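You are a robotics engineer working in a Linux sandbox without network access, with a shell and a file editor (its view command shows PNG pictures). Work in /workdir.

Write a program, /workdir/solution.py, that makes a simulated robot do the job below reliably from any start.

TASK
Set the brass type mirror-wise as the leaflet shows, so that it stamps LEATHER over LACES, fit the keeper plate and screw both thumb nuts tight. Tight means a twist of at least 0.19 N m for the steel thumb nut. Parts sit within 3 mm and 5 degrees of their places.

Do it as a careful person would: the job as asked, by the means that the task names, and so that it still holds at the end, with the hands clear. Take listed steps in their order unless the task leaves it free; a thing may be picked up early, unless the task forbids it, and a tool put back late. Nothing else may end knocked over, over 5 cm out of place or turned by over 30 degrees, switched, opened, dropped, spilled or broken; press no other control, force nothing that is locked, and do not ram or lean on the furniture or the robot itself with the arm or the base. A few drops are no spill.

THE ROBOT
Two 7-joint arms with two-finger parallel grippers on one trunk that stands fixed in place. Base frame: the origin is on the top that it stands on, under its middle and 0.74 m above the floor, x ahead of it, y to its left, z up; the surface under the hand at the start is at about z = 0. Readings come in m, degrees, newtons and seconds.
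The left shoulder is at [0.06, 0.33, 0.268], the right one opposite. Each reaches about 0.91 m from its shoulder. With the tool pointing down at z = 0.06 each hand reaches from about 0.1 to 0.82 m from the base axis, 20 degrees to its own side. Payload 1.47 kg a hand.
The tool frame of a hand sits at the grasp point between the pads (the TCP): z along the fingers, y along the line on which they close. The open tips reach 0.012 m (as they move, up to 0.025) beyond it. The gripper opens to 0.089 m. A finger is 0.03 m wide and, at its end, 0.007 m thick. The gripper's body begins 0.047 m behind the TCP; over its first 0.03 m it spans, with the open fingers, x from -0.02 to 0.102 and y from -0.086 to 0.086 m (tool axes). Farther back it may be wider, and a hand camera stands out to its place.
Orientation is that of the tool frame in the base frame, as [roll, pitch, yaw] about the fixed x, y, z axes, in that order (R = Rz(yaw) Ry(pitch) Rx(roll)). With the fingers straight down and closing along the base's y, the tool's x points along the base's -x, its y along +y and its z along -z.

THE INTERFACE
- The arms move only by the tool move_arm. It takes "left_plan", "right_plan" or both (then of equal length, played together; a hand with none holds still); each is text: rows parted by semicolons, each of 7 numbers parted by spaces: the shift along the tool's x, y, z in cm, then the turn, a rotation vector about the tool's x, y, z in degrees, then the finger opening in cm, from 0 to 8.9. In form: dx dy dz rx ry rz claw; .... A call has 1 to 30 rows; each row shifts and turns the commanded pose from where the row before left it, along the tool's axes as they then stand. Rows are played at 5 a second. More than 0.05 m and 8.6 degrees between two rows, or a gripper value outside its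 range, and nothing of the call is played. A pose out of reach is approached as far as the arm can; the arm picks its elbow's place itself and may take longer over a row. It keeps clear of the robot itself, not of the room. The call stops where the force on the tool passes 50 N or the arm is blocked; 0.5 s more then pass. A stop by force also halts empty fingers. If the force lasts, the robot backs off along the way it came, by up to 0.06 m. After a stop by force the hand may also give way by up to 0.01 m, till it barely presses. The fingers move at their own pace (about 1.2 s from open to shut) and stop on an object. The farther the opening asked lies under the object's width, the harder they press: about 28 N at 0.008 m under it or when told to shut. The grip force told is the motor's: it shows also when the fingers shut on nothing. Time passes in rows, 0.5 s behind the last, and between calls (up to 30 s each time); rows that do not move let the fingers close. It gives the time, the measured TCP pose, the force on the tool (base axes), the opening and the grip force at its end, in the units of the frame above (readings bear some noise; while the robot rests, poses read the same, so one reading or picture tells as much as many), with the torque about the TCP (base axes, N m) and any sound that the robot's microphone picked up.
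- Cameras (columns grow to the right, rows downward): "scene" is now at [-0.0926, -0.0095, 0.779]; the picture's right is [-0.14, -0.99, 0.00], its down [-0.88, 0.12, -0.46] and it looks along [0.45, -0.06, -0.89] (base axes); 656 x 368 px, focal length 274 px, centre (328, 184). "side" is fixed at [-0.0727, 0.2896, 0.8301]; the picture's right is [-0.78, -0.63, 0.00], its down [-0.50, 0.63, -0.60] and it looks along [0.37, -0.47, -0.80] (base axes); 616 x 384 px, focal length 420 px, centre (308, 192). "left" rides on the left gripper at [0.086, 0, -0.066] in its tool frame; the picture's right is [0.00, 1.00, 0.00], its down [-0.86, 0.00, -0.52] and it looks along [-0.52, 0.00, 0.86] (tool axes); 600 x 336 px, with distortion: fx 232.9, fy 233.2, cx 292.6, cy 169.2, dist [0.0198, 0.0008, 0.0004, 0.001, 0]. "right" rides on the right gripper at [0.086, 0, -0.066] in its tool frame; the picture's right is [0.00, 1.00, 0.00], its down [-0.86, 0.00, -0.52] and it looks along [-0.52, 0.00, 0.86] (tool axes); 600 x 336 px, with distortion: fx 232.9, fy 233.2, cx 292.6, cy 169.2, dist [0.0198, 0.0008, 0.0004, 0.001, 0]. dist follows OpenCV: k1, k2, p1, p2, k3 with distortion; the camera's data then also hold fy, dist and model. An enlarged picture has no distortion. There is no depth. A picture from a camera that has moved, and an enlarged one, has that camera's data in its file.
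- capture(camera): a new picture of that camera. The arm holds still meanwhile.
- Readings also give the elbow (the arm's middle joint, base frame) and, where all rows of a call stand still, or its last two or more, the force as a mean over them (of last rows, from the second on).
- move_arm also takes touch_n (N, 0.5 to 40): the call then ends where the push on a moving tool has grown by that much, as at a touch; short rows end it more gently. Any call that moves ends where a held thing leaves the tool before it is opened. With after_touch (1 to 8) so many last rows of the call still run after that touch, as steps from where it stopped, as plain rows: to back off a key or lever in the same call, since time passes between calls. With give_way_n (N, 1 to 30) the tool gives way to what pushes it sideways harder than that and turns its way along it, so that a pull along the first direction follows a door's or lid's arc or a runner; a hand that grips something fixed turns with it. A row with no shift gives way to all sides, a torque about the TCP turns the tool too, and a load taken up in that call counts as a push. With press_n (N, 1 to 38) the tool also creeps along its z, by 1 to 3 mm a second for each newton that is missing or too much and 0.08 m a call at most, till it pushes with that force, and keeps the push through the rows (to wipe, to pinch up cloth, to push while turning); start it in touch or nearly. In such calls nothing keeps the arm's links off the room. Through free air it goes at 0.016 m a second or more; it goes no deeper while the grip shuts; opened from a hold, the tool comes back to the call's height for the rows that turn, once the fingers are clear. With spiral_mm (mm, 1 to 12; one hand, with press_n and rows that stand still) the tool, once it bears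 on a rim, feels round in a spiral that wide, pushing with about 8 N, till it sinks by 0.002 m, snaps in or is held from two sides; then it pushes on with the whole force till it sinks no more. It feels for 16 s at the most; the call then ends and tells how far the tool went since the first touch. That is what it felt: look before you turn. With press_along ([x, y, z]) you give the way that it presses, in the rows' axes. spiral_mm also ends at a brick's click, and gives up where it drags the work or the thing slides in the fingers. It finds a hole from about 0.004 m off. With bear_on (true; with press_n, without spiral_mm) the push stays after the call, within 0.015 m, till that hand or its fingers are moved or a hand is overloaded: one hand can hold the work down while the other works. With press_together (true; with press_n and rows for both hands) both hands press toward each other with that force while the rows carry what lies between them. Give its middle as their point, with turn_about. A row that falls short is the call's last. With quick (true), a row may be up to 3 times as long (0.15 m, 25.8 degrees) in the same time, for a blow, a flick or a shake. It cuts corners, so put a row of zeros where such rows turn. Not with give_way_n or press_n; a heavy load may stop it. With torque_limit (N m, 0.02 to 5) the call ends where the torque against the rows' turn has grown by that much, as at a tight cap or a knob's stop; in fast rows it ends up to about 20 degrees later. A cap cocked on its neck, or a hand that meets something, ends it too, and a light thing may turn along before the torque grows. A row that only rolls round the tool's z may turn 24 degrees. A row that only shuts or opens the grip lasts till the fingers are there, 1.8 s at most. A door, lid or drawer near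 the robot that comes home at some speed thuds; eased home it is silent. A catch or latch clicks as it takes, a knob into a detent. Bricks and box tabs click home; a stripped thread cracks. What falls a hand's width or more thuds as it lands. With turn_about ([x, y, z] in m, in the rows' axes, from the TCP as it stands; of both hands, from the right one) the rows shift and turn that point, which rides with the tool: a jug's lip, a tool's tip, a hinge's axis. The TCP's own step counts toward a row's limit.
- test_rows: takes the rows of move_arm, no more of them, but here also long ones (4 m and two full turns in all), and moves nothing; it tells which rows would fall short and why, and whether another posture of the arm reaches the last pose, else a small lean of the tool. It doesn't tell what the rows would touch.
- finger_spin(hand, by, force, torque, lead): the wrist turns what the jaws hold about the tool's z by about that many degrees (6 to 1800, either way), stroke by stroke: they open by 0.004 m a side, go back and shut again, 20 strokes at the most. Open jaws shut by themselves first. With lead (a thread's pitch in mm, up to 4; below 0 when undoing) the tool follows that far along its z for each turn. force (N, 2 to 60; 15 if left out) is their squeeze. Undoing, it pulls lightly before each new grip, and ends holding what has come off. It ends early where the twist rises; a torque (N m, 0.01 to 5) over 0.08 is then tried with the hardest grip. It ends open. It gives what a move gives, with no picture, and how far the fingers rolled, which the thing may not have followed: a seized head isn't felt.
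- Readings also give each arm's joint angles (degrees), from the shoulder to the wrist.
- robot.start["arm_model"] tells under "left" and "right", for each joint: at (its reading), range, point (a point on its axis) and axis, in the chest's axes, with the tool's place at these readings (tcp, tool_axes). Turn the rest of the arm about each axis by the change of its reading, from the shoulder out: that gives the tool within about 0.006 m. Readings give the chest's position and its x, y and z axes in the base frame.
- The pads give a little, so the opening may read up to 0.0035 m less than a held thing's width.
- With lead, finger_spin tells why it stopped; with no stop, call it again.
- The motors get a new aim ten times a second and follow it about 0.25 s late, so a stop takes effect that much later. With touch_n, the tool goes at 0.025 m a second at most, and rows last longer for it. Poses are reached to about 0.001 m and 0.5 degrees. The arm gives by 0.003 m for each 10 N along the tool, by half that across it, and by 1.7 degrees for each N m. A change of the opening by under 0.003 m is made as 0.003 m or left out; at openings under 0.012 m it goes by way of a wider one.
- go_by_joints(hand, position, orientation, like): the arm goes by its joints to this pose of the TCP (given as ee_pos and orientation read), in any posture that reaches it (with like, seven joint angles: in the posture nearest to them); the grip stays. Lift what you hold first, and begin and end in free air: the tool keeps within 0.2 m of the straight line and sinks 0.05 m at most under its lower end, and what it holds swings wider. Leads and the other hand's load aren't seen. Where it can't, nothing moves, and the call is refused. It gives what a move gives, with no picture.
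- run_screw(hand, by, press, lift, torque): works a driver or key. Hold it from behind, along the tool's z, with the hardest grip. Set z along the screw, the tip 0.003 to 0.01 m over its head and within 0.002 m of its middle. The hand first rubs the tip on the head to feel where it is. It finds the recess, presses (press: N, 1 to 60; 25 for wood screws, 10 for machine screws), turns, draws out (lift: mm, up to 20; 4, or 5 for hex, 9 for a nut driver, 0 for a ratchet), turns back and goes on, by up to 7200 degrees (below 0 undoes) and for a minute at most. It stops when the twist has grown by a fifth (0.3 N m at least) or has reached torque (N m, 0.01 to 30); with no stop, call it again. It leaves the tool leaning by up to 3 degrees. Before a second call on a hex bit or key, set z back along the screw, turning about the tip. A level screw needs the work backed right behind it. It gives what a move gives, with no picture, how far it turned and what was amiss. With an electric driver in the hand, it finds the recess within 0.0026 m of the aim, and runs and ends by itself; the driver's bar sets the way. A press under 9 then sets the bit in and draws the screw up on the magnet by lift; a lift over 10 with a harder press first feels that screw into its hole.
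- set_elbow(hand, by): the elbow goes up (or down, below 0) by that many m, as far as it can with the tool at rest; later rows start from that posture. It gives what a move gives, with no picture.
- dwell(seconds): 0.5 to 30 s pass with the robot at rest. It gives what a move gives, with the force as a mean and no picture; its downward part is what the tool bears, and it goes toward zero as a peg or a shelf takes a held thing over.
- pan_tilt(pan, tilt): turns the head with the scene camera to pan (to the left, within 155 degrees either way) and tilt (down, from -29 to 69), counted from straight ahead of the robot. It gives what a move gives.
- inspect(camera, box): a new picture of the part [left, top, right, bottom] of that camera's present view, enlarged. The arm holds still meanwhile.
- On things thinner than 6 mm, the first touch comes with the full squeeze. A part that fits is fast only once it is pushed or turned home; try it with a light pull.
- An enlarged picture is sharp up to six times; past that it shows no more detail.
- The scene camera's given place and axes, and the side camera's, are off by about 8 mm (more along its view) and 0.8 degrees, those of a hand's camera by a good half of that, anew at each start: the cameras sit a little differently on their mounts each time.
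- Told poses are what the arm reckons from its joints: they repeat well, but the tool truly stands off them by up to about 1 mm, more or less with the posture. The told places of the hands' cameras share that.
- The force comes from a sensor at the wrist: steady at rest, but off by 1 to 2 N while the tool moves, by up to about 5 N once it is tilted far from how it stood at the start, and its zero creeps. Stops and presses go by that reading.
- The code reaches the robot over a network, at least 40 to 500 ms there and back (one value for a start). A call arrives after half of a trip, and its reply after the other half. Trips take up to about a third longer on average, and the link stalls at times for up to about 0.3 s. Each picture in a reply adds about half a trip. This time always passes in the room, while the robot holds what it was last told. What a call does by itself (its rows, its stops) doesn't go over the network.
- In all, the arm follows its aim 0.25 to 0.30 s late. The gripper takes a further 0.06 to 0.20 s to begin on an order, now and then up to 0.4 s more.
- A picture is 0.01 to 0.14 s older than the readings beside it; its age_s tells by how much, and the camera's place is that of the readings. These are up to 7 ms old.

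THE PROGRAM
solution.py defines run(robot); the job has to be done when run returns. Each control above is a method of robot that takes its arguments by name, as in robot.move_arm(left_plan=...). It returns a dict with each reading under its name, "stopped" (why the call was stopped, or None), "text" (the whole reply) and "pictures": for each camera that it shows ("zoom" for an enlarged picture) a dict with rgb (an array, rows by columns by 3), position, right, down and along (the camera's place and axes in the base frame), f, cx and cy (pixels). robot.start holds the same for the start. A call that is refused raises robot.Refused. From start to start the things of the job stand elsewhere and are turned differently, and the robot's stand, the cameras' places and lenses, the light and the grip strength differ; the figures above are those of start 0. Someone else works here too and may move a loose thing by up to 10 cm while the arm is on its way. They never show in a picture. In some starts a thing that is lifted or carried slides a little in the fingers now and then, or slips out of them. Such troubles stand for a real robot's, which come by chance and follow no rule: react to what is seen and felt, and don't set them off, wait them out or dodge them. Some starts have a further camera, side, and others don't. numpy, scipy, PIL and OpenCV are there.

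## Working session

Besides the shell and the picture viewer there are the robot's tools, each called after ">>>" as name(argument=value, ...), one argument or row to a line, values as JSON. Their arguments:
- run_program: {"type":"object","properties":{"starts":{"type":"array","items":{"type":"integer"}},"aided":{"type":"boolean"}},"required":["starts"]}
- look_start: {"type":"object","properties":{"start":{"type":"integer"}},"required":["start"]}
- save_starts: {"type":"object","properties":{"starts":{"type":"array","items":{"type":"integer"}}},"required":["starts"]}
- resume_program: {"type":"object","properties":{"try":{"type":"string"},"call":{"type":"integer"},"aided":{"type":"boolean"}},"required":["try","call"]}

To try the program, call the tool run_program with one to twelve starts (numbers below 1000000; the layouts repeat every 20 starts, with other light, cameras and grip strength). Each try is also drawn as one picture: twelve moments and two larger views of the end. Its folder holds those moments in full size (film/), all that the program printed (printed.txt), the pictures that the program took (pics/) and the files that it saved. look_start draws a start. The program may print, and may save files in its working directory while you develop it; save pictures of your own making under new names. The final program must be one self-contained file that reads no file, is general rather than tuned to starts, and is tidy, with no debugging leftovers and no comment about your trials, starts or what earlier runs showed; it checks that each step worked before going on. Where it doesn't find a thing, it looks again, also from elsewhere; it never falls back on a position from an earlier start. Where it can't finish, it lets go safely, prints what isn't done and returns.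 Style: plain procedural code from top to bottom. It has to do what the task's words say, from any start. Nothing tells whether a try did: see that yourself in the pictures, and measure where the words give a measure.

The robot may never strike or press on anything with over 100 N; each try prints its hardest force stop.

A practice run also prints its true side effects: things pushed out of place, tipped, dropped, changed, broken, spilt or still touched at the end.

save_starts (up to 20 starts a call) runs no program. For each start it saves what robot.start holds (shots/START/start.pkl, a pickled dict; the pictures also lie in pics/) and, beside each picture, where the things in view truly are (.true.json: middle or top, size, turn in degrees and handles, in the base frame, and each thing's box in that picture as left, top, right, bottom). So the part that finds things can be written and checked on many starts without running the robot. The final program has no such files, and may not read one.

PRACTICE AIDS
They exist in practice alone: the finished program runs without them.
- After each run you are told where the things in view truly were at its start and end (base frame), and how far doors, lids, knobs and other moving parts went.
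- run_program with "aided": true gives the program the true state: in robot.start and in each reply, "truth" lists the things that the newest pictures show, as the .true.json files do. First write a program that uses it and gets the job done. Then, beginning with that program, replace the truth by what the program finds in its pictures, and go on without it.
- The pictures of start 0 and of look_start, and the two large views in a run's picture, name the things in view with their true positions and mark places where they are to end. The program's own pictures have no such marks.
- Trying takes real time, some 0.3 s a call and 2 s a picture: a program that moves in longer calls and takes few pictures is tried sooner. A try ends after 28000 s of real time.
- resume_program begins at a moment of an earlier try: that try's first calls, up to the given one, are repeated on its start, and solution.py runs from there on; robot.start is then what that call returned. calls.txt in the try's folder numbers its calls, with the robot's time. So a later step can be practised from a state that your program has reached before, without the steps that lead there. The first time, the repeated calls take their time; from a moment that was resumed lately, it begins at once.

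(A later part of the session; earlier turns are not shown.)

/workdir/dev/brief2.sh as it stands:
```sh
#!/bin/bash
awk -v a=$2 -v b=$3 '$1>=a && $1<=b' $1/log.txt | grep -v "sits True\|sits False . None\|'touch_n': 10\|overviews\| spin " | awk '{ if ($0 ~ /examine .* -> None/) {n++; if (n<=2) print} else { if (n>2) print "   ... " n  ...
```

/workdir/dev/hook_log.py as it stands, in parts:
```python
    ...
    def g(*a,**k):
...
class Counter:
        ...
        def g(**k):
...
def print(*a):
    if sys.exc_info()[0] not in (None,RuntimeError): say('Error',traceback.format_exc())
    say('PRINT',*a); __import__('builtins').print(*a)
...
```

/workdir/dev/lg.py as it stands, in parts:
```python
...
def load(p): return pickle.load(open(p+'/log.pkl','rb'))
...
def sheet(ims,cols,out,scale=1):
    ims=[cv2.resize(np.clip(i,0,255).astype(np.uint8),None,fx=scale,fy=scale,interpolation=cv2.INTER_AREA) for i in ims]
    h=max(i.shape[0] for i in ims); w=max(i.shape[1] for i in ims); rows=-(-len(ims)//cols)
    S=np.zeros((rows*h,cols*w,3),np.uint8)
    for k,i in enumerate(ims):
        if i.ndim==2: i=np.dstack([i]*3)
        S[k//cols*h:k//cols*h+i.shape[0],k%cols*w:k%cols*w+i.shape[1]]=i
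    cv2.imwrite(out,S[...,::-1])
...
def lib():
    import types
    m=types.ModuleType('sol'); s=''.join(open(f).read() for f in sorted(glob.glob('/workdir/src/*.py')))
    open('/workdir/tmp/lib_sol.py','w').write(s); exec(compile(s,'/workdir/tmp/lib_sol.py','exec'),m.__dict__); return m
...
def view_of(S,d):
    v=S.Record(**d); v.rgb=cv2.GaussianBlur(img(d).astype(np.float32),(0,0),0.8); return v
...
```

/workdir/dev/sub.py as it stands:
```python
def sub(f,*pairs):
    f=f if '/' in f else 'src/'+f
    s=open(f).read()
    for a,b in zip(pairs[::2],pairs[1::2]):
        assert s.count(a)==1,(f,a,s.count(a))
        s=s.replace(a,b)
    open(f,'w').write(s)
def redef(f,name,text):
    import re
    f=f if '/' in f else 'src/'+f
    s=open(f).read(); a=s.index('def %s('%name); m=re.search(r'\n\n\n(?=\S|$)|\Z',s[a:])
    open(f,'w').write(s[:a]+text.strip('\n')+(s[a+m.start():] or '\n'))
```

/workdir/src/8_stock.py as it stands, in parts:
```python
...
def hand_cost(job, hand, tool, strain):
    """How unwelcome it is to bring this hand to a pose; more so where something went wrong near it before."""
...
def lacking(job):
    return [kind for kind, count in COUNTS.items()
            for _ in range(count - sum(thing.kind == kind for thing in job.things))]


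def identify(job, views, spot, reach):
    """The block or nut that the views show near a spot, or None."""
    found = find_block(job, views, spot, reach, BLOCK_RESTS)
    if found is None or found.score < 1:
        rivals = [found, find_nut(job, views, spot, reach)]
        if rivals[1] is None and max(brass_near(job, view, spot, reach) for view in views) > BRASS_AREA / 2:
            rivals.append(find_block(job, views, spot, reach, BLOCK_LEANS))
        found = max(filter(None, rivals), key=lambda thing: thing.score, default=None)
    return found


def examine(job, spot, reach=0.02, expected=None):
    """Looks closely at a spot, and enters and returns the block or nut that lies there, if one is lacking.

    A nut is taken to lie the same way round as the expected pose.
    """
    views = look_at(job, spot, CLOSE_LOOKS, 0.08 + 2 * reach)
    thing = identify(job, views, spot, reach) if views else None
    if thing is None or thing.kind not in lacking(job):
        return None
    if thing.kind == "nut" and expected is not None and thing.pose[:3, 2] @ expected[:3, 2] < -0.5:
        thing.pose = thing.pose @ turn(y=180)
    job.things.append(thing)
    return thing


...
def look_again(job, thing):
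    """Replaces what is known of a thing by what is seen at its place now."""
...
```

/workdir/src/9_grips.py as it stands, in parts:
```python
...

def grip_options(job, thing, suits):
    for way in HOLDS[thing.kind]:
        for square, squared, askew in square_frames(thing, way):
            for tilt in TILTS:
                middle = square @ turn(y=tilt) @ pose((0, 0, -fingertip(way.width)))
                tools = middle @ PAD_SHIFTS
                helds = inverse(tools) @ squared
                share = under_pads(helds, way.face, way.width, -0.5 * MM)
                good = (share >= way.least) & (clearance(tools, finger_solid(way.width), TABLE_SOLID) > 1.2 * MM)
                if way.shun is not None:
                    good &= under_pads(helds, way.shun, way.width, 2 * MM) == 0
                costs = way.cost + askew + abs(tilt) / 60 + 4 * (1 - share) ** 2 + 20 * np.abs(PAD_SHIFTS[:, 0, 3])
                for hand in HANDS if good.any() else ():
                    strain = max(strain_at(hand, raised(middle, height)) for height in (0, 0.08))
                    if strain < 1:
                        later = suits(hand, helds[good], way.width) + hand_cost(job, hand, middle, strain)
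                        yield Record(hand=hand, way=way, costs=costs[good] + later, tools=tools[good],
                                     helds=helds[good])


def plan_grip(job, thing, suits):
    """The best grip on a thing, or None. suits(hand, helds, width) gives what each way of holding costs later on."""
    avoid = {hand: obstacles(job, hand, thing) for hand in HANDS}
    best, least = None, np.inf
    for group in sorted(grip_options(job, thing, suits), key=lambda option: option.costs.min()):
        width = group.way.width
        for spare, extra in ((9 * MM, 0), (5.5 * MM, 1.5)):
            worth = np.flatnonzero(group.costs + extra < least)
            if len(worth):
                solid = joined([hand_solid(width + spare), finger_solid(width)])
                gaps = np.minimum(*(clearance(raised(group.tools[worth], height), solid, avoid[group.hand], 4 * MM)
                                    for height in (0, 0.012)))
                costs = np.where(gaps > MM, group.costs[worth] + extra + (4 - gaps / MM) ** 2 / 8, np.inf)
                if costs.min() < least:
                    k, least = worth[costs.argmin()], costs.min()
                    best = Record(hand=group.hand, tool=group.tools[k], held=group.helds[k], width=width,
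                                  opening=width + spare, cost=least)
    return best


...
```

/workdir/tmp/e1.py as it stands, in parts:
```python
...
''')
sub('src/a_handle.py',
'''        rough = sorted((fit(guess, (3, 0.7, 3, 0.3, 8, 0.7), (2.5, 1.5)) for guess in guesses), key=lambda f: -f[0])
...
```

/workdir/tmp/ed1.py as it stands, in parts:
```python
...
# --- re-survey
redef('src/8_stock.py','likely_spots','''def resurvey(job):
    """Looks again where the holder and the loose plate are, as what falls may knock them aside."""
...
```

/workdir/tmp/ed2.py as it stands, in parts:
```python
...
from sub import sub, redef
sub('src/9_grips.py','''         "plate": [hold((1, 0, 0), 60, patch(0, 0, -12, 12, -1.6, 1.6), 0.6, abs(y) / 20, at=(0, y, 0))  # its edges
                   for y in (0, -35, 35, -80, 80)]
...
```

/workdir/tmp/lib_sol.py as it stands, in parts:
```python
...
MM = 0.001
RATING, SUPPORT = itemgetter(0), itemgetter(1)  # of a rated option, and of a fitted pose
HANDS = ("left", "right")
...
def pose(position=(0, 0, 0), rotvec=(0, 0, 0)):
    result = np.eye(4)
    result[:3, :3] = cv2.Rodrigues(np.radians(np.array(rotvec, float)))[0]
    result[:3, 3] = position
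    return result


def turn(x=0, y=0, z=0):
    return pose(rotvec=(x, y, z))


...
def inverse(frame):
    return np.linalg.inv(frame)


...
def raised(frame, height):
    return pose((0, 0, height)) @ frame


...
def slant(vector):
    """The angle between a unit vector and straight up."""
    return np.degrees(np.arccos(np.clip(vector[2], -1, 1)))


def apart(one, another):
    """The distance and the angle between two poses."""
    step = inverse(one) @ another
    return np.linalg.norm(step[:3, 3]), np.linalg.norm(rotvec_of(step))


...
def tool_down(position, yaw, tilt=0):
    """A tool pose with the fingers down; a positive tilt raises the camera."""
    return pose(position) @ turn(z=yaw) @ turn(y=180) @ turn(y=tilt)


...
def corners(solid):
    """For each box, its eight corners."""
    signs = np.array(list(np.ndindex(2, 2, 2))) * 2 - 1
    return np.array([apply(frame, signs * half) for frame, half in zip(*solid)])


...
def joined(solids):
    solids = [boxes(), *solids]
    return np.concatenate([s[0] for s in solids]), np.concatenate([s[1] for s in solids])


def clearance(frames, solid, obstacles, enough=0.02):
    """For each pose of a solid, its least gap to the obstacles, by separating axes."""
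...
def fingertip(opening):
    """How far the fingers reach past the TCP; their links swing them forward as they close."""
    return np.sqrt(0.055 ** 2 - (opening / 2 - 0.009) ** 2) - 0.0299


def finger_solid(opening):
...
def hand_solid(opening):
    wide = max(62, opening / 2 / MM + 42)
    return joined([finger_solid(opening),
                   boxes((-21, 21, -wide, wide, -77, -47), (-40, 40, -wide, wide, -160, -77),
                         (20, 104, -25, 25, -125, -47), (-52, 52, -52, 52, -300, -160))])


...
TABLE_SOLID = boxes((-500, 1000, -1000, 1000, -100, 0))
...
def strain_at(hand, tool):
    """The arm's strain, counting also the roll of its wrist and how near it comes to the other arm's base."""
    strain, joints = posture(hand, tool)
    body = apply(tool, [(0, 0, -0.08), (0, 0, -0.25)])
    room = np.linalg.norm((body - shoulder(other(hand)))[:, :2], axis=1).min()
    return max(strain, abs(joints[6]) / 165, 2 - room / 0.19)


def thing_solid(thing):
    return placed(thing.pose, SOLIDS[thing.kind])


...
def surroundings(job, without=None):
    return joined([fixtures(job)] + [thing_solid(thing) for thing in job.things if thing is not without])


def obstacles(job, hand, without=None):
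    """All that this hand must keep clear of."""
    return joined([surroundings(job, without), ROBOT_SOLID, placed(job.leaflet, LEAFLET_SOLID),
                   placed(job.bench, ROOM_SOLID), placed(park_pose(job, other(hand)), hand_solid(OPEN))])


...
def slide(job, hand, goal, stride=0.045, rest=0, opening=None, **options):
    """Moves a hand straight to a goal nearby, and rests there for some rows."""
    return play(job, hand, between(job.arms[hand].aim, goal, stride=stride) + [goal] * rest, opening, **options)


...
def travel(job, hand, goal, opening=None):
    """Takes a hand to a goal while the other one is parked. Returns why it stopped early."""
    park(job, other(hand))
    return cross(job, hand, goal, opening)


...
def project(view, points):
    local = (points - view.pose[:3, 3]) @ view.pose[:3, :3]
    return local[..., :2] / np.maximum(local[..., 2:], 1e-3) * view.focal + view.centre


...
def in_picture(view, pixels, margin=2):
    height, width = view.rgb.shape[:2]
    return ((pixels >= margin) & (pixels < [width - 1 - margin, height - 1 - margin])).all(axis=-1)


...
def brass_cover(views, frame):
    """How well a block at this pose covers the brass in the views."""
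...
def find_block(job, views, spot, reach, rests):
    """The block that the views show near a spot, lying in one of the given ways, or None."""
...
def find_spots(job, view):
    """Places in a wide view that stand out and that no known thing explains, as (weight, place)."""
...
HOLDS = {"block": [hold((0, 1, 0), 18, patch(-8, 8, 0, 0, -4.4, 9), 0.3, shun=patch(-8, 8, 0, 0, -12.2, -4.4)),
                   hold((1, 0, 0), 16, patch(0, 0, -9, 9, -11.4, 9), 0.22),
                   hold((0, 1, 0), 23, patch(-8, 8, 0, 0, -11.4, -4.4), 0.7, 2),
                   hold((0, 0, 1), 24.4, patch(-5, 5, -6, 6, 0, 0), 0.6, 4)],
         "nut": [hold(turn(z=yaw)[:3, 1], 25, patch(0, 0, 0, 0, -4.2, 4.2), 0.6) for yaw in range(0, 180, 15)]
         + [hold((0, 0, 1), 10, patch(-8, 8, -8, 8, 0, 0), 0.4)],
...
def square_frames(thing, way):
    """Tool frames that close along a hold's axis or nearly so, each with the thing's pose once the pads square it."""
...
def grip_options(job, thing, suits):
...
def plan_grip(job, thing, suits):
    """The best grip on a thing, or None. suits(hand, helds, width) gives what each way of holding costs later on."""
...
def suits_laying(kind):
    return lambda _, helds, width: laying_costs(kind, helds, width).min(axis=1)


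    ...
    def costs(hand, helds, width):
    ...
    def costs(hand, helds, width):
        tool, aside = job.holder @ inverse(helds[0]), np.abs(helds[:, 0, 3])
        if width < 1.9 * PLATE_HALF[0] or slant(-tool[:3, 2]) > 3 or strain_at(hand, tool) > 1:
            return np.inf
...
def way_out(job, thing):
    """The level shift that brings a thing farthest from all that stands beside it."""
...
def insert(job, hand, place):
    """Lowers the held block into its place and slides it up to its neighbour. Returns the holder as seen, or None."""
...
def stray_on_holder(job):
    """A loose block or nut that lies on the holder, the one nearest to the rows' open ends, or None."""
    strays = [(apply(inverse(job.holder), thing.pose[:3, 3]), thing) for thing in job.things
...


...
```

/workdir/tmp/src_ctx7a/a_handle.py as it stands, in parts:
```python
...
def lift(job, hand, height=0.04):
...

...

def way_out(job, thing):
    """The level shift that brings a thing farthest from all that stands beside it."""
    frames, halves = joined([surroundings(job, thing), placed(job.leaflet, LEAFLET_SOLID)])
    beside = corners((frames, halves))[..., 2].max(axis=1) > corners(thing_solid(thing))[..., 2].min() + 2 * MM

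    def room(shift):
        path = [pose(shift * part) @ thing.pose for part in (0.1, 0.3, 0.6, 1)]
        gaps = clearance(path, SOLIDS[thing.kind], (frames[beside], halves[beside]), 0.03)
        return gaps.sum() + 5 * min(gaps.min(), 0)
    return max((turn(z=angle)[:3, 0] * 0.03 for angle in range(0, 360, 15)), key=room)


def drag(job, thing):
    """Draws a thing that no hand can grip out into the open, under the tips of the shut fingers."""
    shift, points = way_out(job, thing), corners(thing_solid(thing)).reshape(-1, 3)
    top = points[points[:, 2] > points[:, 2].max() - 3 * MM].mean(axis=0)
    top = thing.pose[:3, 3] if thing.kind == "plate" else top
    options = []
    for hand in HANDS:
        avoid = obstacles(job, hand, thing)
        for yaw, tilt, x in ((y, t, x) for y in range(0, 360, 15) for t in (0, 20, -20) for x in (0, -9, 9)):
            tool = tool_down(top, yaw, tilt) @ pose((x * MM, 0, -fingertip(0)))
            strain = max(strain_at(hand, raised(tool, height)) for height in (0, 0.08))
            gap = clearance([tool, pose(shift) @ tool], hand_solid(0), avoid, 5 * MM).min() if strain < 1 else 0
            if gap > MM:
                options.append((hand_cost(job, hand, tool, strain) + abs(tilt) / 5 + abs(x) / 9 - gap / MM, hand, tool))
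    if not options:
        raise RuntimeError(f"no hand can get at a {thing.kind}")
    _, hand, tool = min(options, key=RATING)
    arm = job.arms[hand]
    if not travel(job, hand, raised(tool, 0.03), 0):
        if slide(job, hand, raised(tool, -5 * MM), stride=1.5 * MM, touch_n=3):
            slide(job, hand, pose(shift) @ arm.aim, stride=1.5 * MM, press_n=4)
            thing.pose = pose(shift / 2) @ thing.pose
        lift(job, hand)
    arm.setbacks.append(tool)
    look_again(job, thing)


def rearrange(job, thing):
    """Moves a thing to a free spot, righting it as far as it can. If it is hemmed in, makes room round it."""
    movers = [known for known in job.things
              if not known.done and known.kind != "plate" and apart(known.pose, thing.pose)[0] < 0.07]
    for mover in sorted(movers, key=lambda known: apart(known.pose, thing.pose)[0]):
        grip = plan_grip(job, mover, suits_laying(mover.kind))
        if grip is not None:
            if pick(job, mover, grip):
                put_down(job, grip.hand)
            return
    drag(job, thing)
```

View /workdir/tmp/m.png

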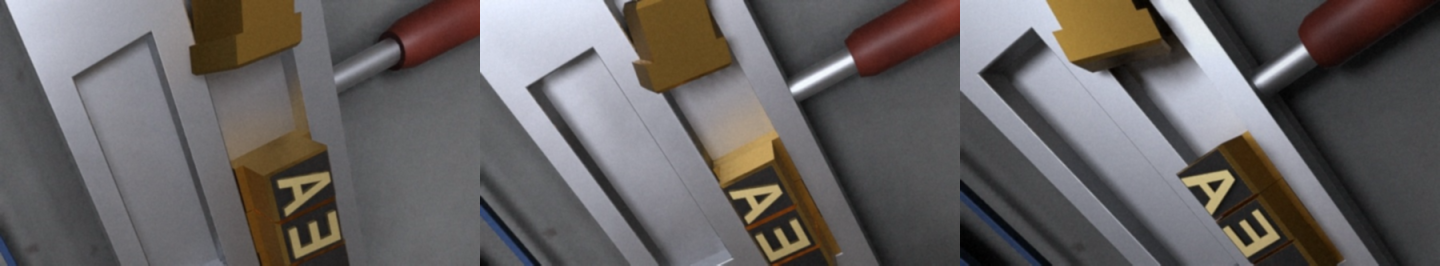

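```bash
cd /workdir && cat > tmp/t_g2.py <<'EOF'
import sys,time; sys.path.insert(0,'dev')
from lg import *
S=lib(); np.set_printoptions(precision=2,suppress=True,linewidth=200); MM=.001
L,J=load(sys.argv[1])
job=[e for e in L if e[0]=='look' and e[1]==int(sys.argv[2])][0][3][1]
b=S.stray_on_holder(job); loc=S.inverse(job.holder)@b.pose; print(loc[:3,3]*1000); print(loc[:3,:3])
print('pen',S.clearance([b.pose],S.BLOCK_SOLID,S.surroundings(job,b))*1000)
print('way out',S.way_out(job,b)@job.holder[:3,:3])
su=S.suits_laying('block')
for way in S.HOLDS['block']:
    print('way',way.axis,way.width,'rise',90-S.slant(b.pose[:3,:3]@way.axis),len(list(S.square_frames(b,way))))
gs=list(S.grip_options(job,b,su)); print(len(gs),[ (g.hand,g.way.width,round(float(g.costs.min()),1)) for g in gs if np.isfinite(g.costs.min())][:10])
print(S.plan_grip(job,b,su))
pickle.dump((job,b),open('tmp/g2.pkl','wb'))
EOF
python3 tmp/t_g2.py runs/032_start275 408; dev/brief2.sh runs/032_start269 1340 1530 150 | grep -v "in hand\|= pick\|track_holder"; echo; dev/brief2.sh runs/032_start269 1555 2660 150| grep -v "in hand\|= pick\|track_holder\| move " | head -50
```

```text
[17.45 32.62  2.53]
[[ 0.03 -0.99  0.16]
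 [-0.23  0.15  0.96]
 [-0.97 -0.06 -0.23]]
pen [-0.71]
way out [ 0.   -0.03  0.  ]
way [0. 1. 0.] 0.018000000000000002 rise -3.689855685914935 4
way [1. 0. 0.] 0.016 rise -76.44021619701289 0
way [0. 1. 0.] 0.023 rise -3.689855685914935 4
way [0. 0. 1.] 0.024399999999999998 rise -13.029610304504303 4
303 [('left', 0.018000000000000002, 34.1), ('right', 0.018000000000000002, 34.8), ('left', 0.018000000000000002, 34.0), ('right', 0.018000000000000002, 34.2), ('left', 0.018000000000000002, 33.8), ('right', 0.018000000000000002, 33.7), ('left', 0.018000000000000002, 33.7), ('right', 0.018000000000000002, 33.8), ('left', 0.018000000000000002, 32.9), ('right', 0.018000000000000002, 33.3)]
None
1349.8 c945 sits False H H like 0.98 sup 0.58 [-0.3 -0.4 -0.1] [0.1 -0. -0.5]
1367.3 c963 = review_type True
1367.3 c963 rearrange block None [368.2 59.9 32.7] tilt92 yaw5.7 s1.08
1367.3 c963 drag block None [368.2 59.9 32.7] tilt92 yaw5.7 s1.08
1392.7 c968 move left {'touch_n': 3} err [0.9 -1.3 6.4] F [-0.6 0.2 -0.3] w0.0 TOUCH
1397.3 c969 move left {'press_n': 4} err [0.9 0.4 -5.8] F [-0.2 0.2 -1.2] w0.0 
1408.1 c980 = examine [360.7 46.9] -> block None [368. 52.3 32.8] tilt92 yaw7.1 s1.15
1408.1 c980 rearrange block None [368. 52.3 32.8] tilt92 yaw7.1 s1.15
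1408.1 c980 drag block None [368. 52.3 32.8] tilt92 yaw7.1 s1.15
1460.7 c993 move right {'touch_n': 3} err [0.8 1. 7.1] F [0. 0.2 0. ] w0.0 TOUCH
1465.6 c994 move right {'press_n': 4} err [-0.4 -1.4 -11.9] F [0.2 0.2 -0.4] w0.0 
1477.5 c1005 = examine [360.5 65.3] -> block None [366.8 51.8 30. ] tilt90 yaw-178.9 s1.04
1477.5 c1005rearrange block None [366.8 51.8 30. ] tilt90 yaw-178.9 s1.04
1477.5 c1005 pick block None [366.8 51.8 30. ] tilt90 yaw-178.9 s1.04 | right w18 open27 tilt0 cost34.0 held [-14. -0. 26.1]
1500.0 c1016 put_down right
1510.7 c1023 move right {'touch_n': 4} err [-0.5 0.7 4.1] F [0.3 0.2 0. ] w17.9 TOUCH
1525.1 c1035 = examine [460. 166.6] -> block None [459.5 168.1 22. ] tilt90 yaw157.2 s1.22
1525.1 c1035work_on letter 6 of LEATHER
1525.1 c1035 pick block E [385.5 -269.8 26.2] tilt0 yaw-169.7 s1.15 | right w18 open27 tilt0 cost1.3 held [-11. -0. 23.1]

1555.0 c1053 FAULT drop block u 1.00 [23. 52.5 58. ]
1559.0 c1056 = cross it left the tool
1559.0 c1056 LOST block [372.8 58.4 64.1]
1559.0 c1056 = insert FAILED
1559.0 c1056 put_down right
1572.8 c1070 = examine_plate plate None [250. 16.5 23.8] tilt0 yaw0.0 s0.96
1586.3 c1079 = examine [372.8 58.4] -> block None [366. 59.4 34.2] tilt180 yaw91.1 s1.00
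1586.3 c1079 review_type 
1611.0 c1095 = review_type True
1611.0 c1095rearrange block None [366. 59.4 34.2] tilt180 yaw91.1 s1.00
1611.0 c1095 pick block None [366. 59.4 34.2] tilt180 yaw91.1 s1.00 | right w23 open32 tilt10 cost36.2 held [-8. 0. 28.]
1642.2 c1117 = examine [366. 59.4] -> block None [368.1 58.6 34.2] tilt180 yaw89.9 s1.01
1642.2 c1117rearrange block None [368.1 58.6 34.2] tilt180 yaw89.9 s1.01
1642.2 c1117 pick block None [368.1 58.6 34.2] tilt180 yaw89.9 s1.01 | left w23 open32 tilt15 cost37.2 held [-8. 0. 28.]
1690.8 c1147 = examine [368.1 58.6] -> block None [369.1 58.1 34.2] tilt180 yaw90.2 s1.06
1690.8 c1147rearrange block None [369.1 58.1 34.2] tilt180 yaw90.2 s1.06
1690.8 c1147 pick block None [369.1 58.1 34.2] tilt180 yaw90.2 s1.06 | left w23 open32 tilt10 cost37.4 held [-8. 0. 28.]
1735.2 c1170 = examine [369.1 58.1] -> block None [369.9 57.7 34.2] tilt180 yaw89.3 s1.04
1735.2 c1170rearrange block None [369.9 57.7 34.2] tilt180 yaw89.3 s1.04
1735.2 c1170 pick block None [369.9 57.7 34.2] tilt180 yaw89.3 s1.04 | right w23 open32 tilt10 cost38.9 held [-8. -0. 28.]
1790.1 c1201 = examine [369.9 57.7] -> block None [369.6 58.8 34.2] tilt180 yaw89.7 s1.11
1790.1 c1201rearrange block None [369.6 58.8 34.2] tilt180 yaw89.7 s1.11
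1790.1 c1201 pick block None [369.6 58.8 34.2] tilt180 yaw89.7 s1.11 | right w23 open32 tilt50 cost39.4 held [-12.5 0. 26. ]
1832.5 c1225 = examine [369.6 58.8] -> block None [369.1 59. 34.2] tilt180 yaw90.0 s1.14
1832.5 c1225rearrange block None [369.1 59. 34.2] tilt180 yaw90.0 s1.14
1832.5 c1225 pick block None [369.1 59. 34.2] tilt180 yaw90.0 s1.14 | left w23 open32 tilt10 cost39.7 held [-8. -0. 28.]
1887.0 c1258 = examine [369.1 59. ] -> block None [370. 58. 34.2] tilt180 yaw89.8 s1.04
1887.0 c1258rearrange block None [370. 58. 34.2] tilt180 yaw89.8 s1.04
1887.0 c1258 pick block None [370. 58. 34.2] tilt180 yaw89.8 s1.04 | left w23 open32 tilt60 cost39.7 held [-14. 0. 24.3]
1947.2 c1292 = examine [370. 58.] -> block None [368.4 58.9 34.2] tilt180 yaw89.7 s1.08
1947.2 c1292rearrange block None [368.4 58.9 34.2] tilt180 yaw89.7 s1.08
1947.2 c1292 pick block None [368.4 58.9 34.2] tilt180 yaw89.7 s1.08 | right w23 open32 tilt15 cost38.4 held [-8. 0. 28.]
1987.3 c1316 = examine [368.4 58.9] -> block None [368.9 59.1 34.2] tilt180 yaw89.6 s1.12
1987.3 c1316rearrange block None [368.9 59.1 34.2] tilt180 yaw89.6 s1.12
1987.3 c1316 pick block None [368.9 59.1 34.2] tilt180 yaw89.6 s1.12 | left w23 open32 tilt65 cost40.7 held [-17. 0. 23.]
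2045.7 c1351 = examine [368.9 59.1] -> block None [370.3 57.4 34.2] tilt180 yaw89.5 s1.06
2045.7 c1351rearrange block None [370.3 57.4 34.2] tilt180 yaw89.5 s1.06
2045.7 c1351 pick block None [370.3 57.4 34.2] tilt180 yaw89.5 s1.06 | right w23 open32 tilt50 cost41.3 held [-12.5 -0. 26. ]
2107.7 c1387 = examine [370.3 57.4] -> block None [368.7 59.6 34.2] tilt180 yaw89.5 s1.08
2107.7 c1387rearrange block None [368.7 59.6 34.2] tilt180 yaw89.5 s1.08
2107.7 c1387 pick block None [368.7 59.6 34.2] tilt180 yaw89.5 s1.08 | left w23 open32 tilt15 cost40.8 held [-8. -0. 28.]
2175.4 c1430 = examine [368.7 59.6] -> block None [369.1 59.4 34.2] tilt180 yaw89.3 s1.12
2175.4 c1430rearrange block None [369.1 59.4 34.2] tilt180 yaw89.3 s1.12
2175.4 c1430 pick block None [369.1 59.4 34.2] tilt180 yaw89.3 s1.12 | right w23 open32 tilt10 cost41.7 held [-8. 0. 28.]
2218.6 c1454 = examine [369.1 59.4] -> block None [369.8 59.7 34.2] tilt180 yaw89.4 s1.11
2218.6 c1454rearrange block None [369.8 59.7 34.2] tilt180 yaw89.4 s1.11
2218.6 c1454 pick block None [369.8 59.7 34.2] tilt180 yaw89.4 s1.11 | right w23 open32 tilt65 cost42.7 held [-17. 0. 23.]
2270.2 c1480 = examine [369.8 59.7] -> block None [369.8 59.8 34.2] tilt180 yaw89.8 s1.11
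2270.2 c1480rearrange block None [369.8 59.8 34.2] tilt180 yaw89.8 s1.11
2270.2 c1480 pick block None [369.8 59.8 34.2] tilt180 yaw89.8 s1.11 | left w23 open32 tilt10 cost42.9 held [-8. 0. 28.]
```

```bash
cd /workdir && dev/brief2.sh runs/032_start269 1610 1740 170 | grep -v "rearrange"; echo ...;  dev/brief2.sh runs/032_start269 2540 2660 170 | grep -v "rearrange" | tail -22; python3 tmp/t_ex.py runs/032_start269 1117 2>&1 | tail -2; cat > tmp/t_g3.py <<'EOF'
import sys,time; sys.path.insert(0,'dev')
from lg import *
S=lib(); np.set_printoptions(precision=1,suppress=True,linewidth=200); MM=.001
job,b=pickle.load(open('tmp/g2.pkl','rb'))
for g in S.grip_options(job,b,S.suits_laying('block')):
    if np.isfinite(g.costs.min()) and S.slant(-g.tools[0,:3,2])<1:
        ob=S.obstacles(job,g.hand,b); sol=S.joined([S.hand_solid(g.way.width+.0055),S.finger_solid(g.way.width)])
        gaps=S.clearance(g.tools,sol,ob); k=gaps.argmax()
        gs=[S.clearance(g.tools[k:k+1],sol,(ob[0][j:j+1],ob[1][j:j+1]))[0] for j in range(len(ob[0]))]; j=int(np.argmin(gs))
        print(g.hand,g.way.width,len(gaps),gaps.max()*1000,g.costs[k],(S.inverse(job.holder)@g.tools[k])[:3,3]*1000,(S.inverse(job.holder)@ob[0][j])[:3,3]*1000,ob[1][j]*1000)
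EOF
python3 tmp/t_g3.py
```

```text
1611.0 c1095 = review_type True
1611.0 c1095 pick block None [366. 59.4 34.2] tilt180 yaw91.1 s1.00 | right w23 open32 tilt10 cost36.2 held [-8. 0. 28.]
1642.2 c1117 = examine [366. 59.4] -> block None [368.1 58.6 34.2] tilt180 yaw89.9 s1.01
1642.2 c1117 = pick False w88.0
1642.2 c1117 pick block None [368.1 58.6 34.2] tilt180 yaw89.9 s1.01 | left w23 open32 tilt15 cost37.2 held [-8. 0. 28.]
1690.8 c1147 = examine [368.1 58.6] -> block None [369.1 58.1 34.2] tilt180 yaw90.2 s1.06
1690.8 c1147 = pick False w88.3
1690.8 c1147 pick block None [369.1 58.1 34.2] tilt180 yaw90.2 s1.06 | left w23 open32 tilt10 cost37.4 held [-8. 0. 28.]
1735.2 c1170 = examine [369.1 58.1] -> block None [369.9 57.7 34.2] tilt180 yaw89.3 s1.04
1735.2 c1170 = pick False w88.3
1735.2 c1170 pick block None [369.9 57.7 34.2] tilt180 yaw89.3 s1.04 | right w23 open32 tilt10 cost38.9 held [-8. -0. 28.]
...
2545.9 c1635 = examine [370.7 57.9] -> block None [369.6 59.3 34.2] tilt180 yaw90.0 s1.16
2545.9 c1635 = pick False w88.3
2545.9 c1635 pick block None [369.6 59.3 34.2] tilt180 yaw90.0 s1.16 | right w23 open32 tilt10 cost44.3 held [-8. 0. 28.]
2591.4 c1659 = examine [369.6 59.3] -> block None [369.6 59.4 34.2] tilt180 yaw90.0 s1.07
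2591.4 c1659 = pick False w88.0
2591.4 c1659 pick block None [369.6 59.4 34.2] tilt180 yaw90.0 s1.07 | right w16 open25 tilt14 cost44.7 held [-4. 0. 30.1]
2623.2 c1671 = pick True w16.6
2623.2 c1671 put_down right
2631.4 c1678 in hand True shift [-2. 1.2 0.7] rot [-6.6 -2.4 0.5] sup 0.77 TRUE-EST [0.8 -1. 3.2]
2637.8 c1680 move right {'touch_n': 4} err [-0.8 0.1 3.2] F [1.2 -0.4 0.9] w16.6 TOUCH
2655.2 c1695 = examine [354.9 256.5] -> block E [354.6 256.4 26.2] tilt0 yaw-140.5 s1.15
2655.2 c1695work_on letter 6 of LEATHER
2655.2 c1695 pick block E [354.6 256.4 26.2] tilt0 yaw-140.5 s1.15 | right w18 open27 tilt0 cost1.3 held [-11. -0. 23.1]
[(None, False), ('R', False), ('L', False), ('C', False), ('S', False), (None, False), ('L', True), ('E', True), ('A', True), ('A', False), ('T', True), ('H', True), (None, False), (None, False)]
1117 ('block', None, array([368. ,  58.6,  34.2]), np.float32(1.0138987))
left 0.018000000000000002 3 -0.4679622820284927 33.8372678663913 [20.  49.4 24.6] [33.5 -0.  -4. ] [  4.5 105.    4. ]
right 0.018000000000000002 3 -0.4679622820284927 33.930681171618744 [20.  49.4 24.6] [33.5 -0.  -4. ] [  4.5 105.    4. ]
left 0.018000000000000002 3 -0.46796228202849977 33.83931333847226 [20.  49.4 24.6] [33.5 -0.  -4. ] [  4.5 105.    4. ]
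right 0.018000000000000002 3 -0.46796228202849977 33.12176621844415 [20.  49.4 24.6] [33.5 -0.  -4. ] [  4.5 105.    4. ]
left 0.023 23 -0.46796228202843765 34.39199796686202 [14.9 15.8 24.6] [33.5 -0.  -4. ] [  4.5 105.    4. ]
right 0.023 23 -0.46796228202843765 34.485411272089465 [14.9 15.8 24.6] [33.5 -0.  -4. ] [  4.5 105.    4. ]
left 0.023 23 -0.46796228202843765 34.39404343894297 [14.9 15.8 24.6] [33.5 -0.  -4. ] [  4.5 105.    4. ]
right 0.023 23 -0.46796228202843765 33.67657096063132 [14.9 15.8 24.6] [33.5 -0.  -4. ] [  4.5 105.    4. ]
```

View /workdir/tmp/m.png

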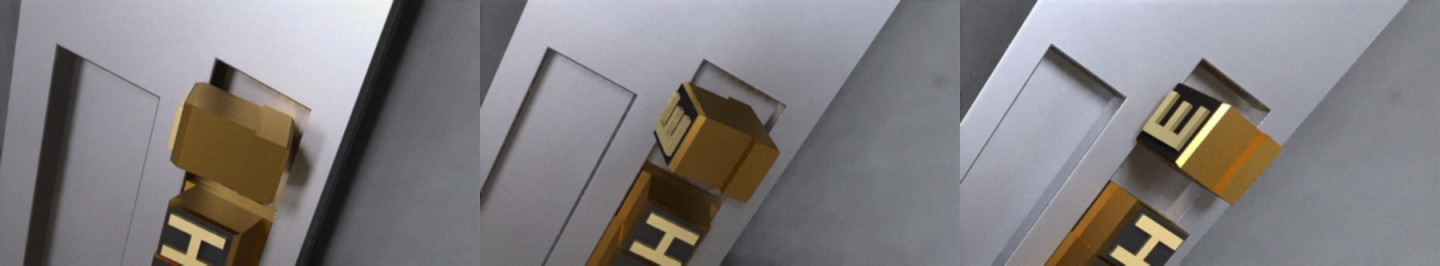

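```bash
cd /workdir && cat > tmp/t_lean.py <<'EOF'
import sys,time,re; sys.path.insert(0,'dev')
from lg import *
from multiprocessing import Pool
S=lib(); np.set_printoptions(precision=1,suppress=True,linewidth=200); MM=.001
def one(r):
    L,_=load(r); out=[]
    want={int(m[1]):m[2] for m in re.finditer(r'c(\d+) *= examine .*-> block None (.*)',open(r+'/log.txt').read())}
    if r.endswith('269'): want={k:v for k,v in want.items() if not 1150<k<1630}
    for tag,call,views,extra in L:
        if tag=='look' and call in want and len(views)>1:
            spot,job=extra; vs=[view_of(S,d) for d in views]; reach=0.02 if spot[2]!=0.025 else 0.035
            t=time.time(); a=S.find_block(job,vs,spot,reach,S.BLOCK_RESTS); t1=time.time(); b=S.find_block(job,vs,spot,reach,S.BLOCK_LEANS)
            f=lambda x:'None' if x is None else '%s %s t%.0f s%.2f cov%.2f'%(x.letter,x.pose[:3,3]*1000,S.slant(x.pose[:3,2]),x.score,S.brass_cover(vs,x.pose))
            out.append('%s c%d %s | %s | %s %.0f/%.0fs'%(r[5:],call,f(a),f(b),'WIN' if b is not None and (a is None or b.score>a.score) else '',t1-t,time.time()-t1))
    return out
if __name__=='__main__':
    cv2.setNumThreads(1)
    with Pool(4) as p:
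        for o in p.imap(one,sorted(sum((glob.glob('runs/'+a+'*') for a in sys.argv[1:]),[]))):
            for l in o: print(l,flush=True)
EOF
nproc; time python3 tmp/t_lean.py 032 025_start21 2>&1 | sed 's/  */ /g; s/\[ /[/g; s/_start/s/' > tmp/lean.txt; wc -l tmp/lean.txt; grep WIN tmp/lean.txt; echo; grep -v WIN tmp/lean.txt | awk 'NR%4==0'
```

```text
2
44 tmp/lean.txt
025s211 c126 None [520.4 -197.8 10.5] t101 s1.18 cov0.89 | None [520.3 -197.8 10.5] t101 s1.22 cov0.89 | WIN 6/46s
025s211 c191 None [525.6 188.8 10.5] t101 s1.20 cov0.86 | None [525.6 188.7 10.5] t101 s1.20 cov0.86 | WIN 6/52s
025s211 c601 None [461.8 -225.4 24.5] t101 s1.21 cov0.89 | None [461.7 -225.4 24.5] t101 s1.24 cov0.89 | WIN 4/25s
025s212 c189 None [522.4 134.2 10.5] t101 s1.23 cov0.91 | None [522.3 134.2 10.5] t101 s1.23 cov0.91 | WIN 4/23s
025s212 c198 None [510. 205.7 8. ] t90 s1.24 cov0.85 | None [510. 205.7 8. ] t90 s1.24 cov0.85 | WIN 6/52s
025s212 c435 None [454.3 266.9 22. ] t90 s1.21 cov0.86 | None [454.3 266.9 22. ] t90 s1.22 cov0.86 | WIN 3/31s
025s212 c580 None [363.5 177.8 24.5] t101 s1.23 cov0.92 | None [363.5 177.8 24.5] t101 s1.24 cov0.92 | WIN 4/31s
025s213 c106 None [314.1 -323.3 10.5] t101 s1.35 cov1.12 | None [313.9 -323.2 10.5] t101 s1.35 cov1.13 | WIN 3/24s
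025s213 c115 None [463.5 -314.2 10.5] t101 s1.24 cov0.88 | None [463.5 -314.2 10.5] t101 s1.24 cov0.88 | WIN 5/49s
025s213 c152 None [515.8 -10.7 8. ] t90 s1.27 cov0.96 | None [515.8 -10.7 8. ] t90 s1.28 cov0.96 | WIN 6/47s
025s213 c161 None [518.8 84.9 8. ] t90 s1.25 cov0.94 | None [518.8 84.9 8. ] t90 s1.25 cov0.94 | WIN 6/49s
025s213 c170 None [519.7 136.9 8. ] t90 s1.21 cov0.80 | None [519.7 136.9 8. ] t90 s1.21 cov0.80 | WIN 6/51s
025s213 c1019 None [383.6 240.2 22. ] t90 s1.30 cov0.97 | None [383.6 240.2 22. ] t90 s1.30 cov0.97 | WIN 4/32s

025s212 c407 None [524.3 256.8 8. ] t90 s1.20 cov0.84 | None [524.3 256.8 8. ] t90 s1.20 cov0.84 | 5/52s
multiprocessing.pool.RemoteTraceback: 
 result = (True, func(*args, **kwds))
 ~~~~^^^
FileNotFoundError: [Errno 2] No such file or directory: 'runs/025s214/log.pkl'

 ~~~~~~^^^^^^^^^^^^^^^^^^^^^^^^^^^^^^^^^^^^^^^^^^^^^^^^^^^^^^^^^^^^^^^^^^^^^^
real	5m51.308s
user	11m31.152s
sys	0m1.768s
```

```bash
cd /workdir && grep -h "= examine .*-> block None" runs/02[5-7]*/log.txt runs/032*/log.txt | sed -E 's/.*(tilt[0-9]+) .* s([0-9.]+)/\2 \1/' | awk '{s=sprintf("%.2f",int($1*20)/20); t=substr($2,5)+0; k=(t==180)?"down":(t==90||t==101)?"side":"lean"; n[s" "k]++} END{for(x in n) print x,n[x]}' | sort | tr '\n' ';'; echo; sed -i "s/    if r.endswith('269'): .*/    want={k:v for k,v in want.items() if k in (1079,1117,1147,392,963)}/" tmp/t_lean.py; python3 tmp/t_lean.py 032_start269 032_start275 2>&1 | sed 's/  */ /g; s/\[ /[/g; s/_start/s/'
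```

```text
0.90 lean 3;0.90 side 1;1.00 down 5;1.00 lean 1;1.00 side 6;1.05 down 8;1.05 lean 1;1.05 side 10;1.10 down 9;1.10 lean 1;1.10 side 15;1.15 down 1;1.15 lean 2;1.15 side 47;1.20 down 2;1.20 side 62;1.25 down 1;1.25 lean 2;1.25 side 46;1.30 down 1;1.30 side 13;1.35 down 2;1.35 lean 1;1.35 side 3;1.40 down 1;1.40 side 1;1.45 side 2;
032s269 c1079 None [366.1 59.5 34.2] t180 s0.99 cov0.73 | E [363.2 59.6 37.3] t70 s1.10 cov0.73 | WIN 10/85s
032s269 c1117 None [368. 58.6 34.2] t180 s1.01 cov0.76 | None [365.5 58.6 36.7] t73 s1.15 cov0.75 | WIN 7/58s
032s269 c1147 None [369.1 58.1 34.2] t180 s1.05 cov0.77 | E [367.9 58.2 34.8] t81 s1.20 cov0.79 | WIN 6/65s
032s275 c392 None [370.4 -37.5 38. ] t90 s0.87 cov0.72 | None [368.1 -37.7 34. ] t94 s0.97 cov0.85 | WIN 7/64s
```

```bash
cd /workdir && cat > tmp/ed4.py <<'EOF'
import sys; sys.path.insert(0,'dev')
from sub import sub, redef
sub('src/8_stock.py','''    if found is None or found.score < 1:
''','''    if found is None or found.score < (1 if found.letter else 1.13):
''','''    if thing is None or thing.kind not in lacking(job):
        return None
''','''    if thing is None or thing.kind not in lacking(job):
        return None
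    if reach > 0.02 and np.hypot(*(thing.pose[:3, 3] - spot)[:2]) > 0.018:  # it lies at the edge of the views
        return examine(job, thing.pose[:3, 3])
''')
sub('src/9_grips.py','def grip_options(job, thing, suits):','def grip_options(job, thing, suits, firmness):',
'''                good = (share >= way.least) & (clearance(tools, finger_solid(way.width), TABLE_SOLID) > 1.2 * MM)
''','''                good = share >= way.least * firmness
                good &= clearance(tools, finger_solid(way.width), TABLE_SOLID) > 1.2 * MM
''','''def plan_grip(job, thing, suits):
    """The best grip on a thing, or None. suits(hand, helds, width) gives what each way of holding costs later on."""
''','''def plan_grip(job, thing, suits, firmness=1.0):
    """The best grip on a thing, or None. A firmness under 1 lets the pads cover that much less of it.

    suits(hand, helds, width) gives what each way of holding costs later on.
    """
''','grip_options(job, thing, suits), key','grip_options(job, thing, suits, firmness), key')
sub('src/a_handle.py','''def way_out(job, thing):
    """The level shift that brings a thing farthest from all that stands beside it."""
''','''def ways_out(job, thing):
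    """Level shifts of a thing; first those that bring it farthest from all that stands beside it."""
''','''    return max((turn(z=angle)[:3, 0] * 0.03 for angle in range(0, 360, 15)), key=room)
''','''    return sorted((turn(z=angle)[:3, 0] * 0.03 for angle in range(0, 360, 15)), key=room, reverse=True)
''')
redef('src/a_handle.py','drag','''def drag_options(job, thing, shift):
    """Ways to set the shut fingers on top of a thing and shift them, as (cost, hand, tool, shift)."""
    points = corners(thing_solid(thing)).reshape(-1, 3)
    top = thing.pose[:3, 3] if thing.kind == "plate" else points[points[:, 2] > points[:, 2].max() - 3 * MM].mean(axis=0)
    for hand in HANDS:
        avoid = obstacles(job, hand, thing)
        for yaw, tilt, x in product(range(0, 360, 15), (0, 20, -20), (0, -9, 9)):
            tool = tool_down(top, yaw, tilt) @ pose((x * MM, 0, -fingertip(0)))
            strain = max(strain_at(hand, raised(tool, height)) for height in (0, 0.08))
            gap = clearance([tool, pose(shift) @ tool], hand_solid(0), avoid, 5 * MM).min() if strain < 1 else 0
            if gap > MM:
                yield hand_cost(job, hand, tool, strain) + abs(tilt) / 5 + abs(x) / 9 - gap / MM, hand, tool, shift


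def drag(job, thing):
    """Draws a thing that no hand can grip out into the open, under the tips of the shut fingers."""
    choices = (min(drag_options(job, thing, shift), key=RATING, default=None) for shift in ways_out(job, thing))
    choice = next(filter(None, choices), None)
    if choice is None:
        raise RuntimeError(f"no hand can get at a {thing.kind}")
    _, hand, tool, shift = choice
    arm = job.arms[hand]
    if not travel(job, hand, raised(tool, 0.03), 0):
        if slide(job, hand, raised(tool, -5 * MM), stride=1.5 * MM, touch_n=3):
            slide(job, hand, pose(shift) @ arm.aim, stride=1.5 * MM, press_n=4)
            thing.pose = pose(shift / 2) @ thing.pose
        lift(job, hand)
    arm.setbacks.append(tool)
    look_again(job, thing)
''')
sub('src/a_handle.py','''    for mover in sorted(movers, key=lambda known: apart(known.pose, thing.pose)[0]):
        grip = plan_grip(job, mover, suits_laying(mover.kind))
''','''    for firmness, mover in product((1, 0.55), sorted(movers, key=lambda known: apart(known.pose, thing.pose)[0])):
        grip = plan_grip(job, mover, suits_laying(mover.kind), firmness)
''','''    top = thing.pose[:3, 3] if thing.kind == "plate" else points[points[:, 2] > points[:, 2].max() - 3 * MM].mean(axis=0)
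''','''    top = points[points[:, 2] > points[:, 2].max() - 3 * MM].mean(axis=0)
    top = thing.pose[:3, 3] if thing.kind == "plate" else top
''')
EOF
python3 tmp/ed4.py; awk 'length>120' src/*.py; cat > tmp/t_g4.py <<'EOF'
import sys,time; sys.path.insert(0,'dev')
from lg import *
S=lib(); np.set_printoptions(precision=1,suppress=True,linewidth=200); MM=.001
job,b=pickle.load(open('tmp/g2.pkl','rb'))
g=S.plan_grip(job,b,S.suits_laying('block'),0.55); print(g and (g.hand,g.width,g.cost,g.held[:3,3]*1000,S.slant(-g.tool[:3,2])))
for sh in S.ways_out(job,b)[:4]:
    t=time.time(); print(sh*1000,len(list(S.drag_options(job,b,sh))),time.time()-t)
EOF
python3 tmp/t_g4.py; grep -E "examine|FAULT|LOST|overviews|work_on" runs/032_start274/log.txt | awk '{ if ($0 ~ /examine .* -> None/) {n++} else { if (n>2) {print prev; print "   ... " n " empty"; print}; n=0; prev=$0 } }' | sed 's/  */ /g' | cut -c1-140
```

```text
('left', 0.018000000000000002, np.float64(9.153267620766554), array([-11. ,   0. ,  30.1]), np.float64(59.99999999999999))
[ -0. -30.   0.] 0 0.4016106128692627
[ -7.8 -29.    0. ] 0 0.3967854976654053
[  7.8 -29.    0. ] 10 0.39386630058288574
[ 7.8 29.   0. ] 368 0.5209643840789795
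 339.0 c268 = examine_plate plate None [199.5 65.2 23.7] tilt2 yaw0.4 s0.93
 ... 6 empty
 450.4 c324 overviews True
 543.3 c383 overviews False
 ... 9 empty
 762.9 c525 overviews True
1707.9 c1143= examine_plate plate None [199.4 65. 23.5] tilt2 yaw0.4 s0.93
 ... 6 empty
1860.5 c1199overviews True
1958.2 c1258overviews False
 ... 8 empty
2144.8 c1374overviews True
2144.8 c1374overviews True
 ... 14 empty
2411.4 c1553= examine [262.1 387.3] -> block None [249.7 391.7 8. ] tilt90 yaw72.6 s1.46
```

```bash
cd /workdir && dev/brief2.sh runs/032_start274 150 900 120 | head -50; cat > tmp/t_sp.py <<'EOF'
import sys,time; sys.path.insert(0,'dev')
from lg import *
S=lib(); np.set_printoptions(precision=1,suppress=True,linewidth=200); MM=.001
L,_=load(sys.argv[1]); tgt=np.array([.25,.392,.01]); ims=[]
for tag,call,views,extra in L:
    if tag=='look' and len(views)==1 and call<1560:
        spot,job=extra; v=view_of(S,views[0])
        px=S.project(v,tgt)
        if S.in_picture(v,px):
            sp=S.find_spots(job,v); near=[(round(float(w),2),np.round(p[:2]*1000)) for w,p in sp if np.hypot(*(p-tgt)[:2])<.03]
            print(call,spot*1000,px,near,[round(float(w),2) for w,p in sp[:6]])
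            im=np.clip(v.rgb,0,255).astype(np.uint8).copy(); cv2.circle(im,tuple(px.astype(int)),30,(255,0,0),1); ims.append(im)
sheet(ims[:4],2,'tmp/m.png',0.8)
EOF
python3 tmp/t_sp.py runs/032_start274; ls runs/032_start274/pics | grep -i "zoom.png" | head -40 | tr '\n' ' '
```

```text
 151.6 c119 = examine [332.5 -194.4] -> nut None [330.3 -193.4 19. ] tilt0 yaw-82.8 s0.91
 162.5 c128 = examine [281.4 -185.6] -> block A [284.5 -185.7 26.2] tilt0 yaw55.6 s1.10
 173.5 c137 = examine [471.6 -111.2] -> block None [475.7 -113.7 10.5] tilt101 yaw102.0 s1.25
 186.1 c147 = examine [223.9 -80.9] -> block E [220.8 -81.4 26.2] tilt0 yaw-24.3 s1.14
 199.2 c157 = examine [348.4 -78.8] -> block A [356.9 -81.6 26.2] tilt0 yaw-140.8 s1.15
 210.3 c166 = examine [397.9 -69.5] -> block H [404.1 -71.6 26.2] tilt0 yaw76.9 s1.15
 222.3 c175 = examine [465.1 -12.2] -> block None [475.9 -13.3 10.5] tilt101 yaw69.8 s1.24
 236.0 c185 = examine [455.3 143.8] -> block E [457.6 141.4 12.2] tilt0 yaw14.5 s1.18
 247.5 c194 = examine [443.1 188.7] -> block S [443.7 191.3 26.2] tilt0 yaw-6.5 s1.18
 260.8 c204 = examine [382.9 221.4] -> block E [393.8 222.2 26.2] tilt0 yaw-113.3 s1.17
 271.8 c213 = examine [240.4 231.2] -> block T [245.3 235.4 26.2] tilt0 yaw-30.4 s1.33
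 283.3 c223 = examine [454.7 262.3] -> block None [467.1 262.5 8. ] tilt90 yaw-58.9 s1.17
 296.6 c234 = examine [241.6 283.7] -> nut None [241.5 283.2 19. ] tilt0 yaw60.9 s0.91
 317.7 c251 = track_holder [0. 0. 0.] [0. 0. -0.]
 339.0 c268 = examine_plate plate None [199.5 65.2 23.7] tilt2 yaw0.4 s0.93
 352.2 c277 = examine [300.1 -10. ] -> None
 370.0 c286 = examine [299.7 65. ] -> None
 ... 17 empty examines
 803.2 c553 = examine [296. -92.5] -> block E [295.3 -80.2 26.2] tilt0 yaw-22.9 s1.15
 803.2 c553 work_on letter 1 of LEATHER
 803.2 c553 rearrange block None [467.1 262.5 8. ] tilt90 yaw-58.9 s1.17
 803.2 c553 pick block None [467.1 262.5 8. ] tilt90 yaw-58.9 s1.17 | left w18 open27 tilt5 cost32.6 held [14. 0. 20.6]
 827.0 c565 = pick True w18.0
 827.0 c565 put_down left
 829.0 c567 in hand True shift [0.4 -0.3 0. ] rot [-0.1 0.3 0.2] sup 0.96 TRUE-EST [-0.2 0.8 0.2]
 833.8 c569 move left {'touch_n': 4} err [0.1 -0.2 3.8] F [-0.3 -0.4 1. ] w18.0 TOUCH
 847.7 c581 = examine [408.6 290.5] -> block None [408.6 290.2 22. ] tilt90 yaw-58.5 s1.35
 847.7 c581 work_on letter 1 of LEATHER
 847.7 c581 rearrange block None [408.6 290.2 22. ] tilt90 yaw-58.5 s1.35
 847.7 c581 pick block None [408.6 290.2 22. ] tilt90 yaw-58.5 s1.35 | right w18 open27 tilt55 cost4.4 held [-8. 0. 28.1
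 884.4 c603 = pick True w18.0
 884.4 c603 put_down right
 893.5 c607 FAULT drop block u 1.00 [62.1 245.6 47.8]
 897.6 c610 = cross it left the tool
 897.6 c610 LOST block [354.6 330.8 56.7]
379 [398.2 365.5  10. ] [471.6 167.4] [] []
383 [198.2 364.5  10. ] [242.2 169. ] [] []
1254 [398.2 365.5  10. ] [471.1 166.3] [] []
1258 [198.2 364.5  10. ] [241.7 169.5] [] []
1543 [398.2 365.5  10. ] [263.6 271.1] [(0.69, array([262., 387.]))] [0.69, 0.38, 0.29, 0.23, 0.23, 0.11]
008_zoom.png 009_zoom.png 018_zoom.png 021_zoom.png 025_zoom.png 030_zoom.png 033_zoom.png 038_zoom.png 042_zoom.png 047_zoom.png 063_zoom.png 066_zoom.png 070_zoom.png 075_zoom.png 078_zoom.png 083_zoom.png 087_zoom.png 090_zoom.png 099_zoom.png 1001_zoom.png 1004_zoom.png 1007_zoom.png 100_zoom.png 1010_zoom.png 1013_zoom.png 1016_zoom.png 1019_zoom.png 1022_zoom.png 1027_zoom.png 1036_zoom.png 1044_zoom.png 1047_zoom.png 1050_zoom.png 1055_zoom.png 1067_zoom.png 1075_zoom.png 1078_zoom.png 1082_zoom.png 1088_zoom.png 1100_zoom.png 
```

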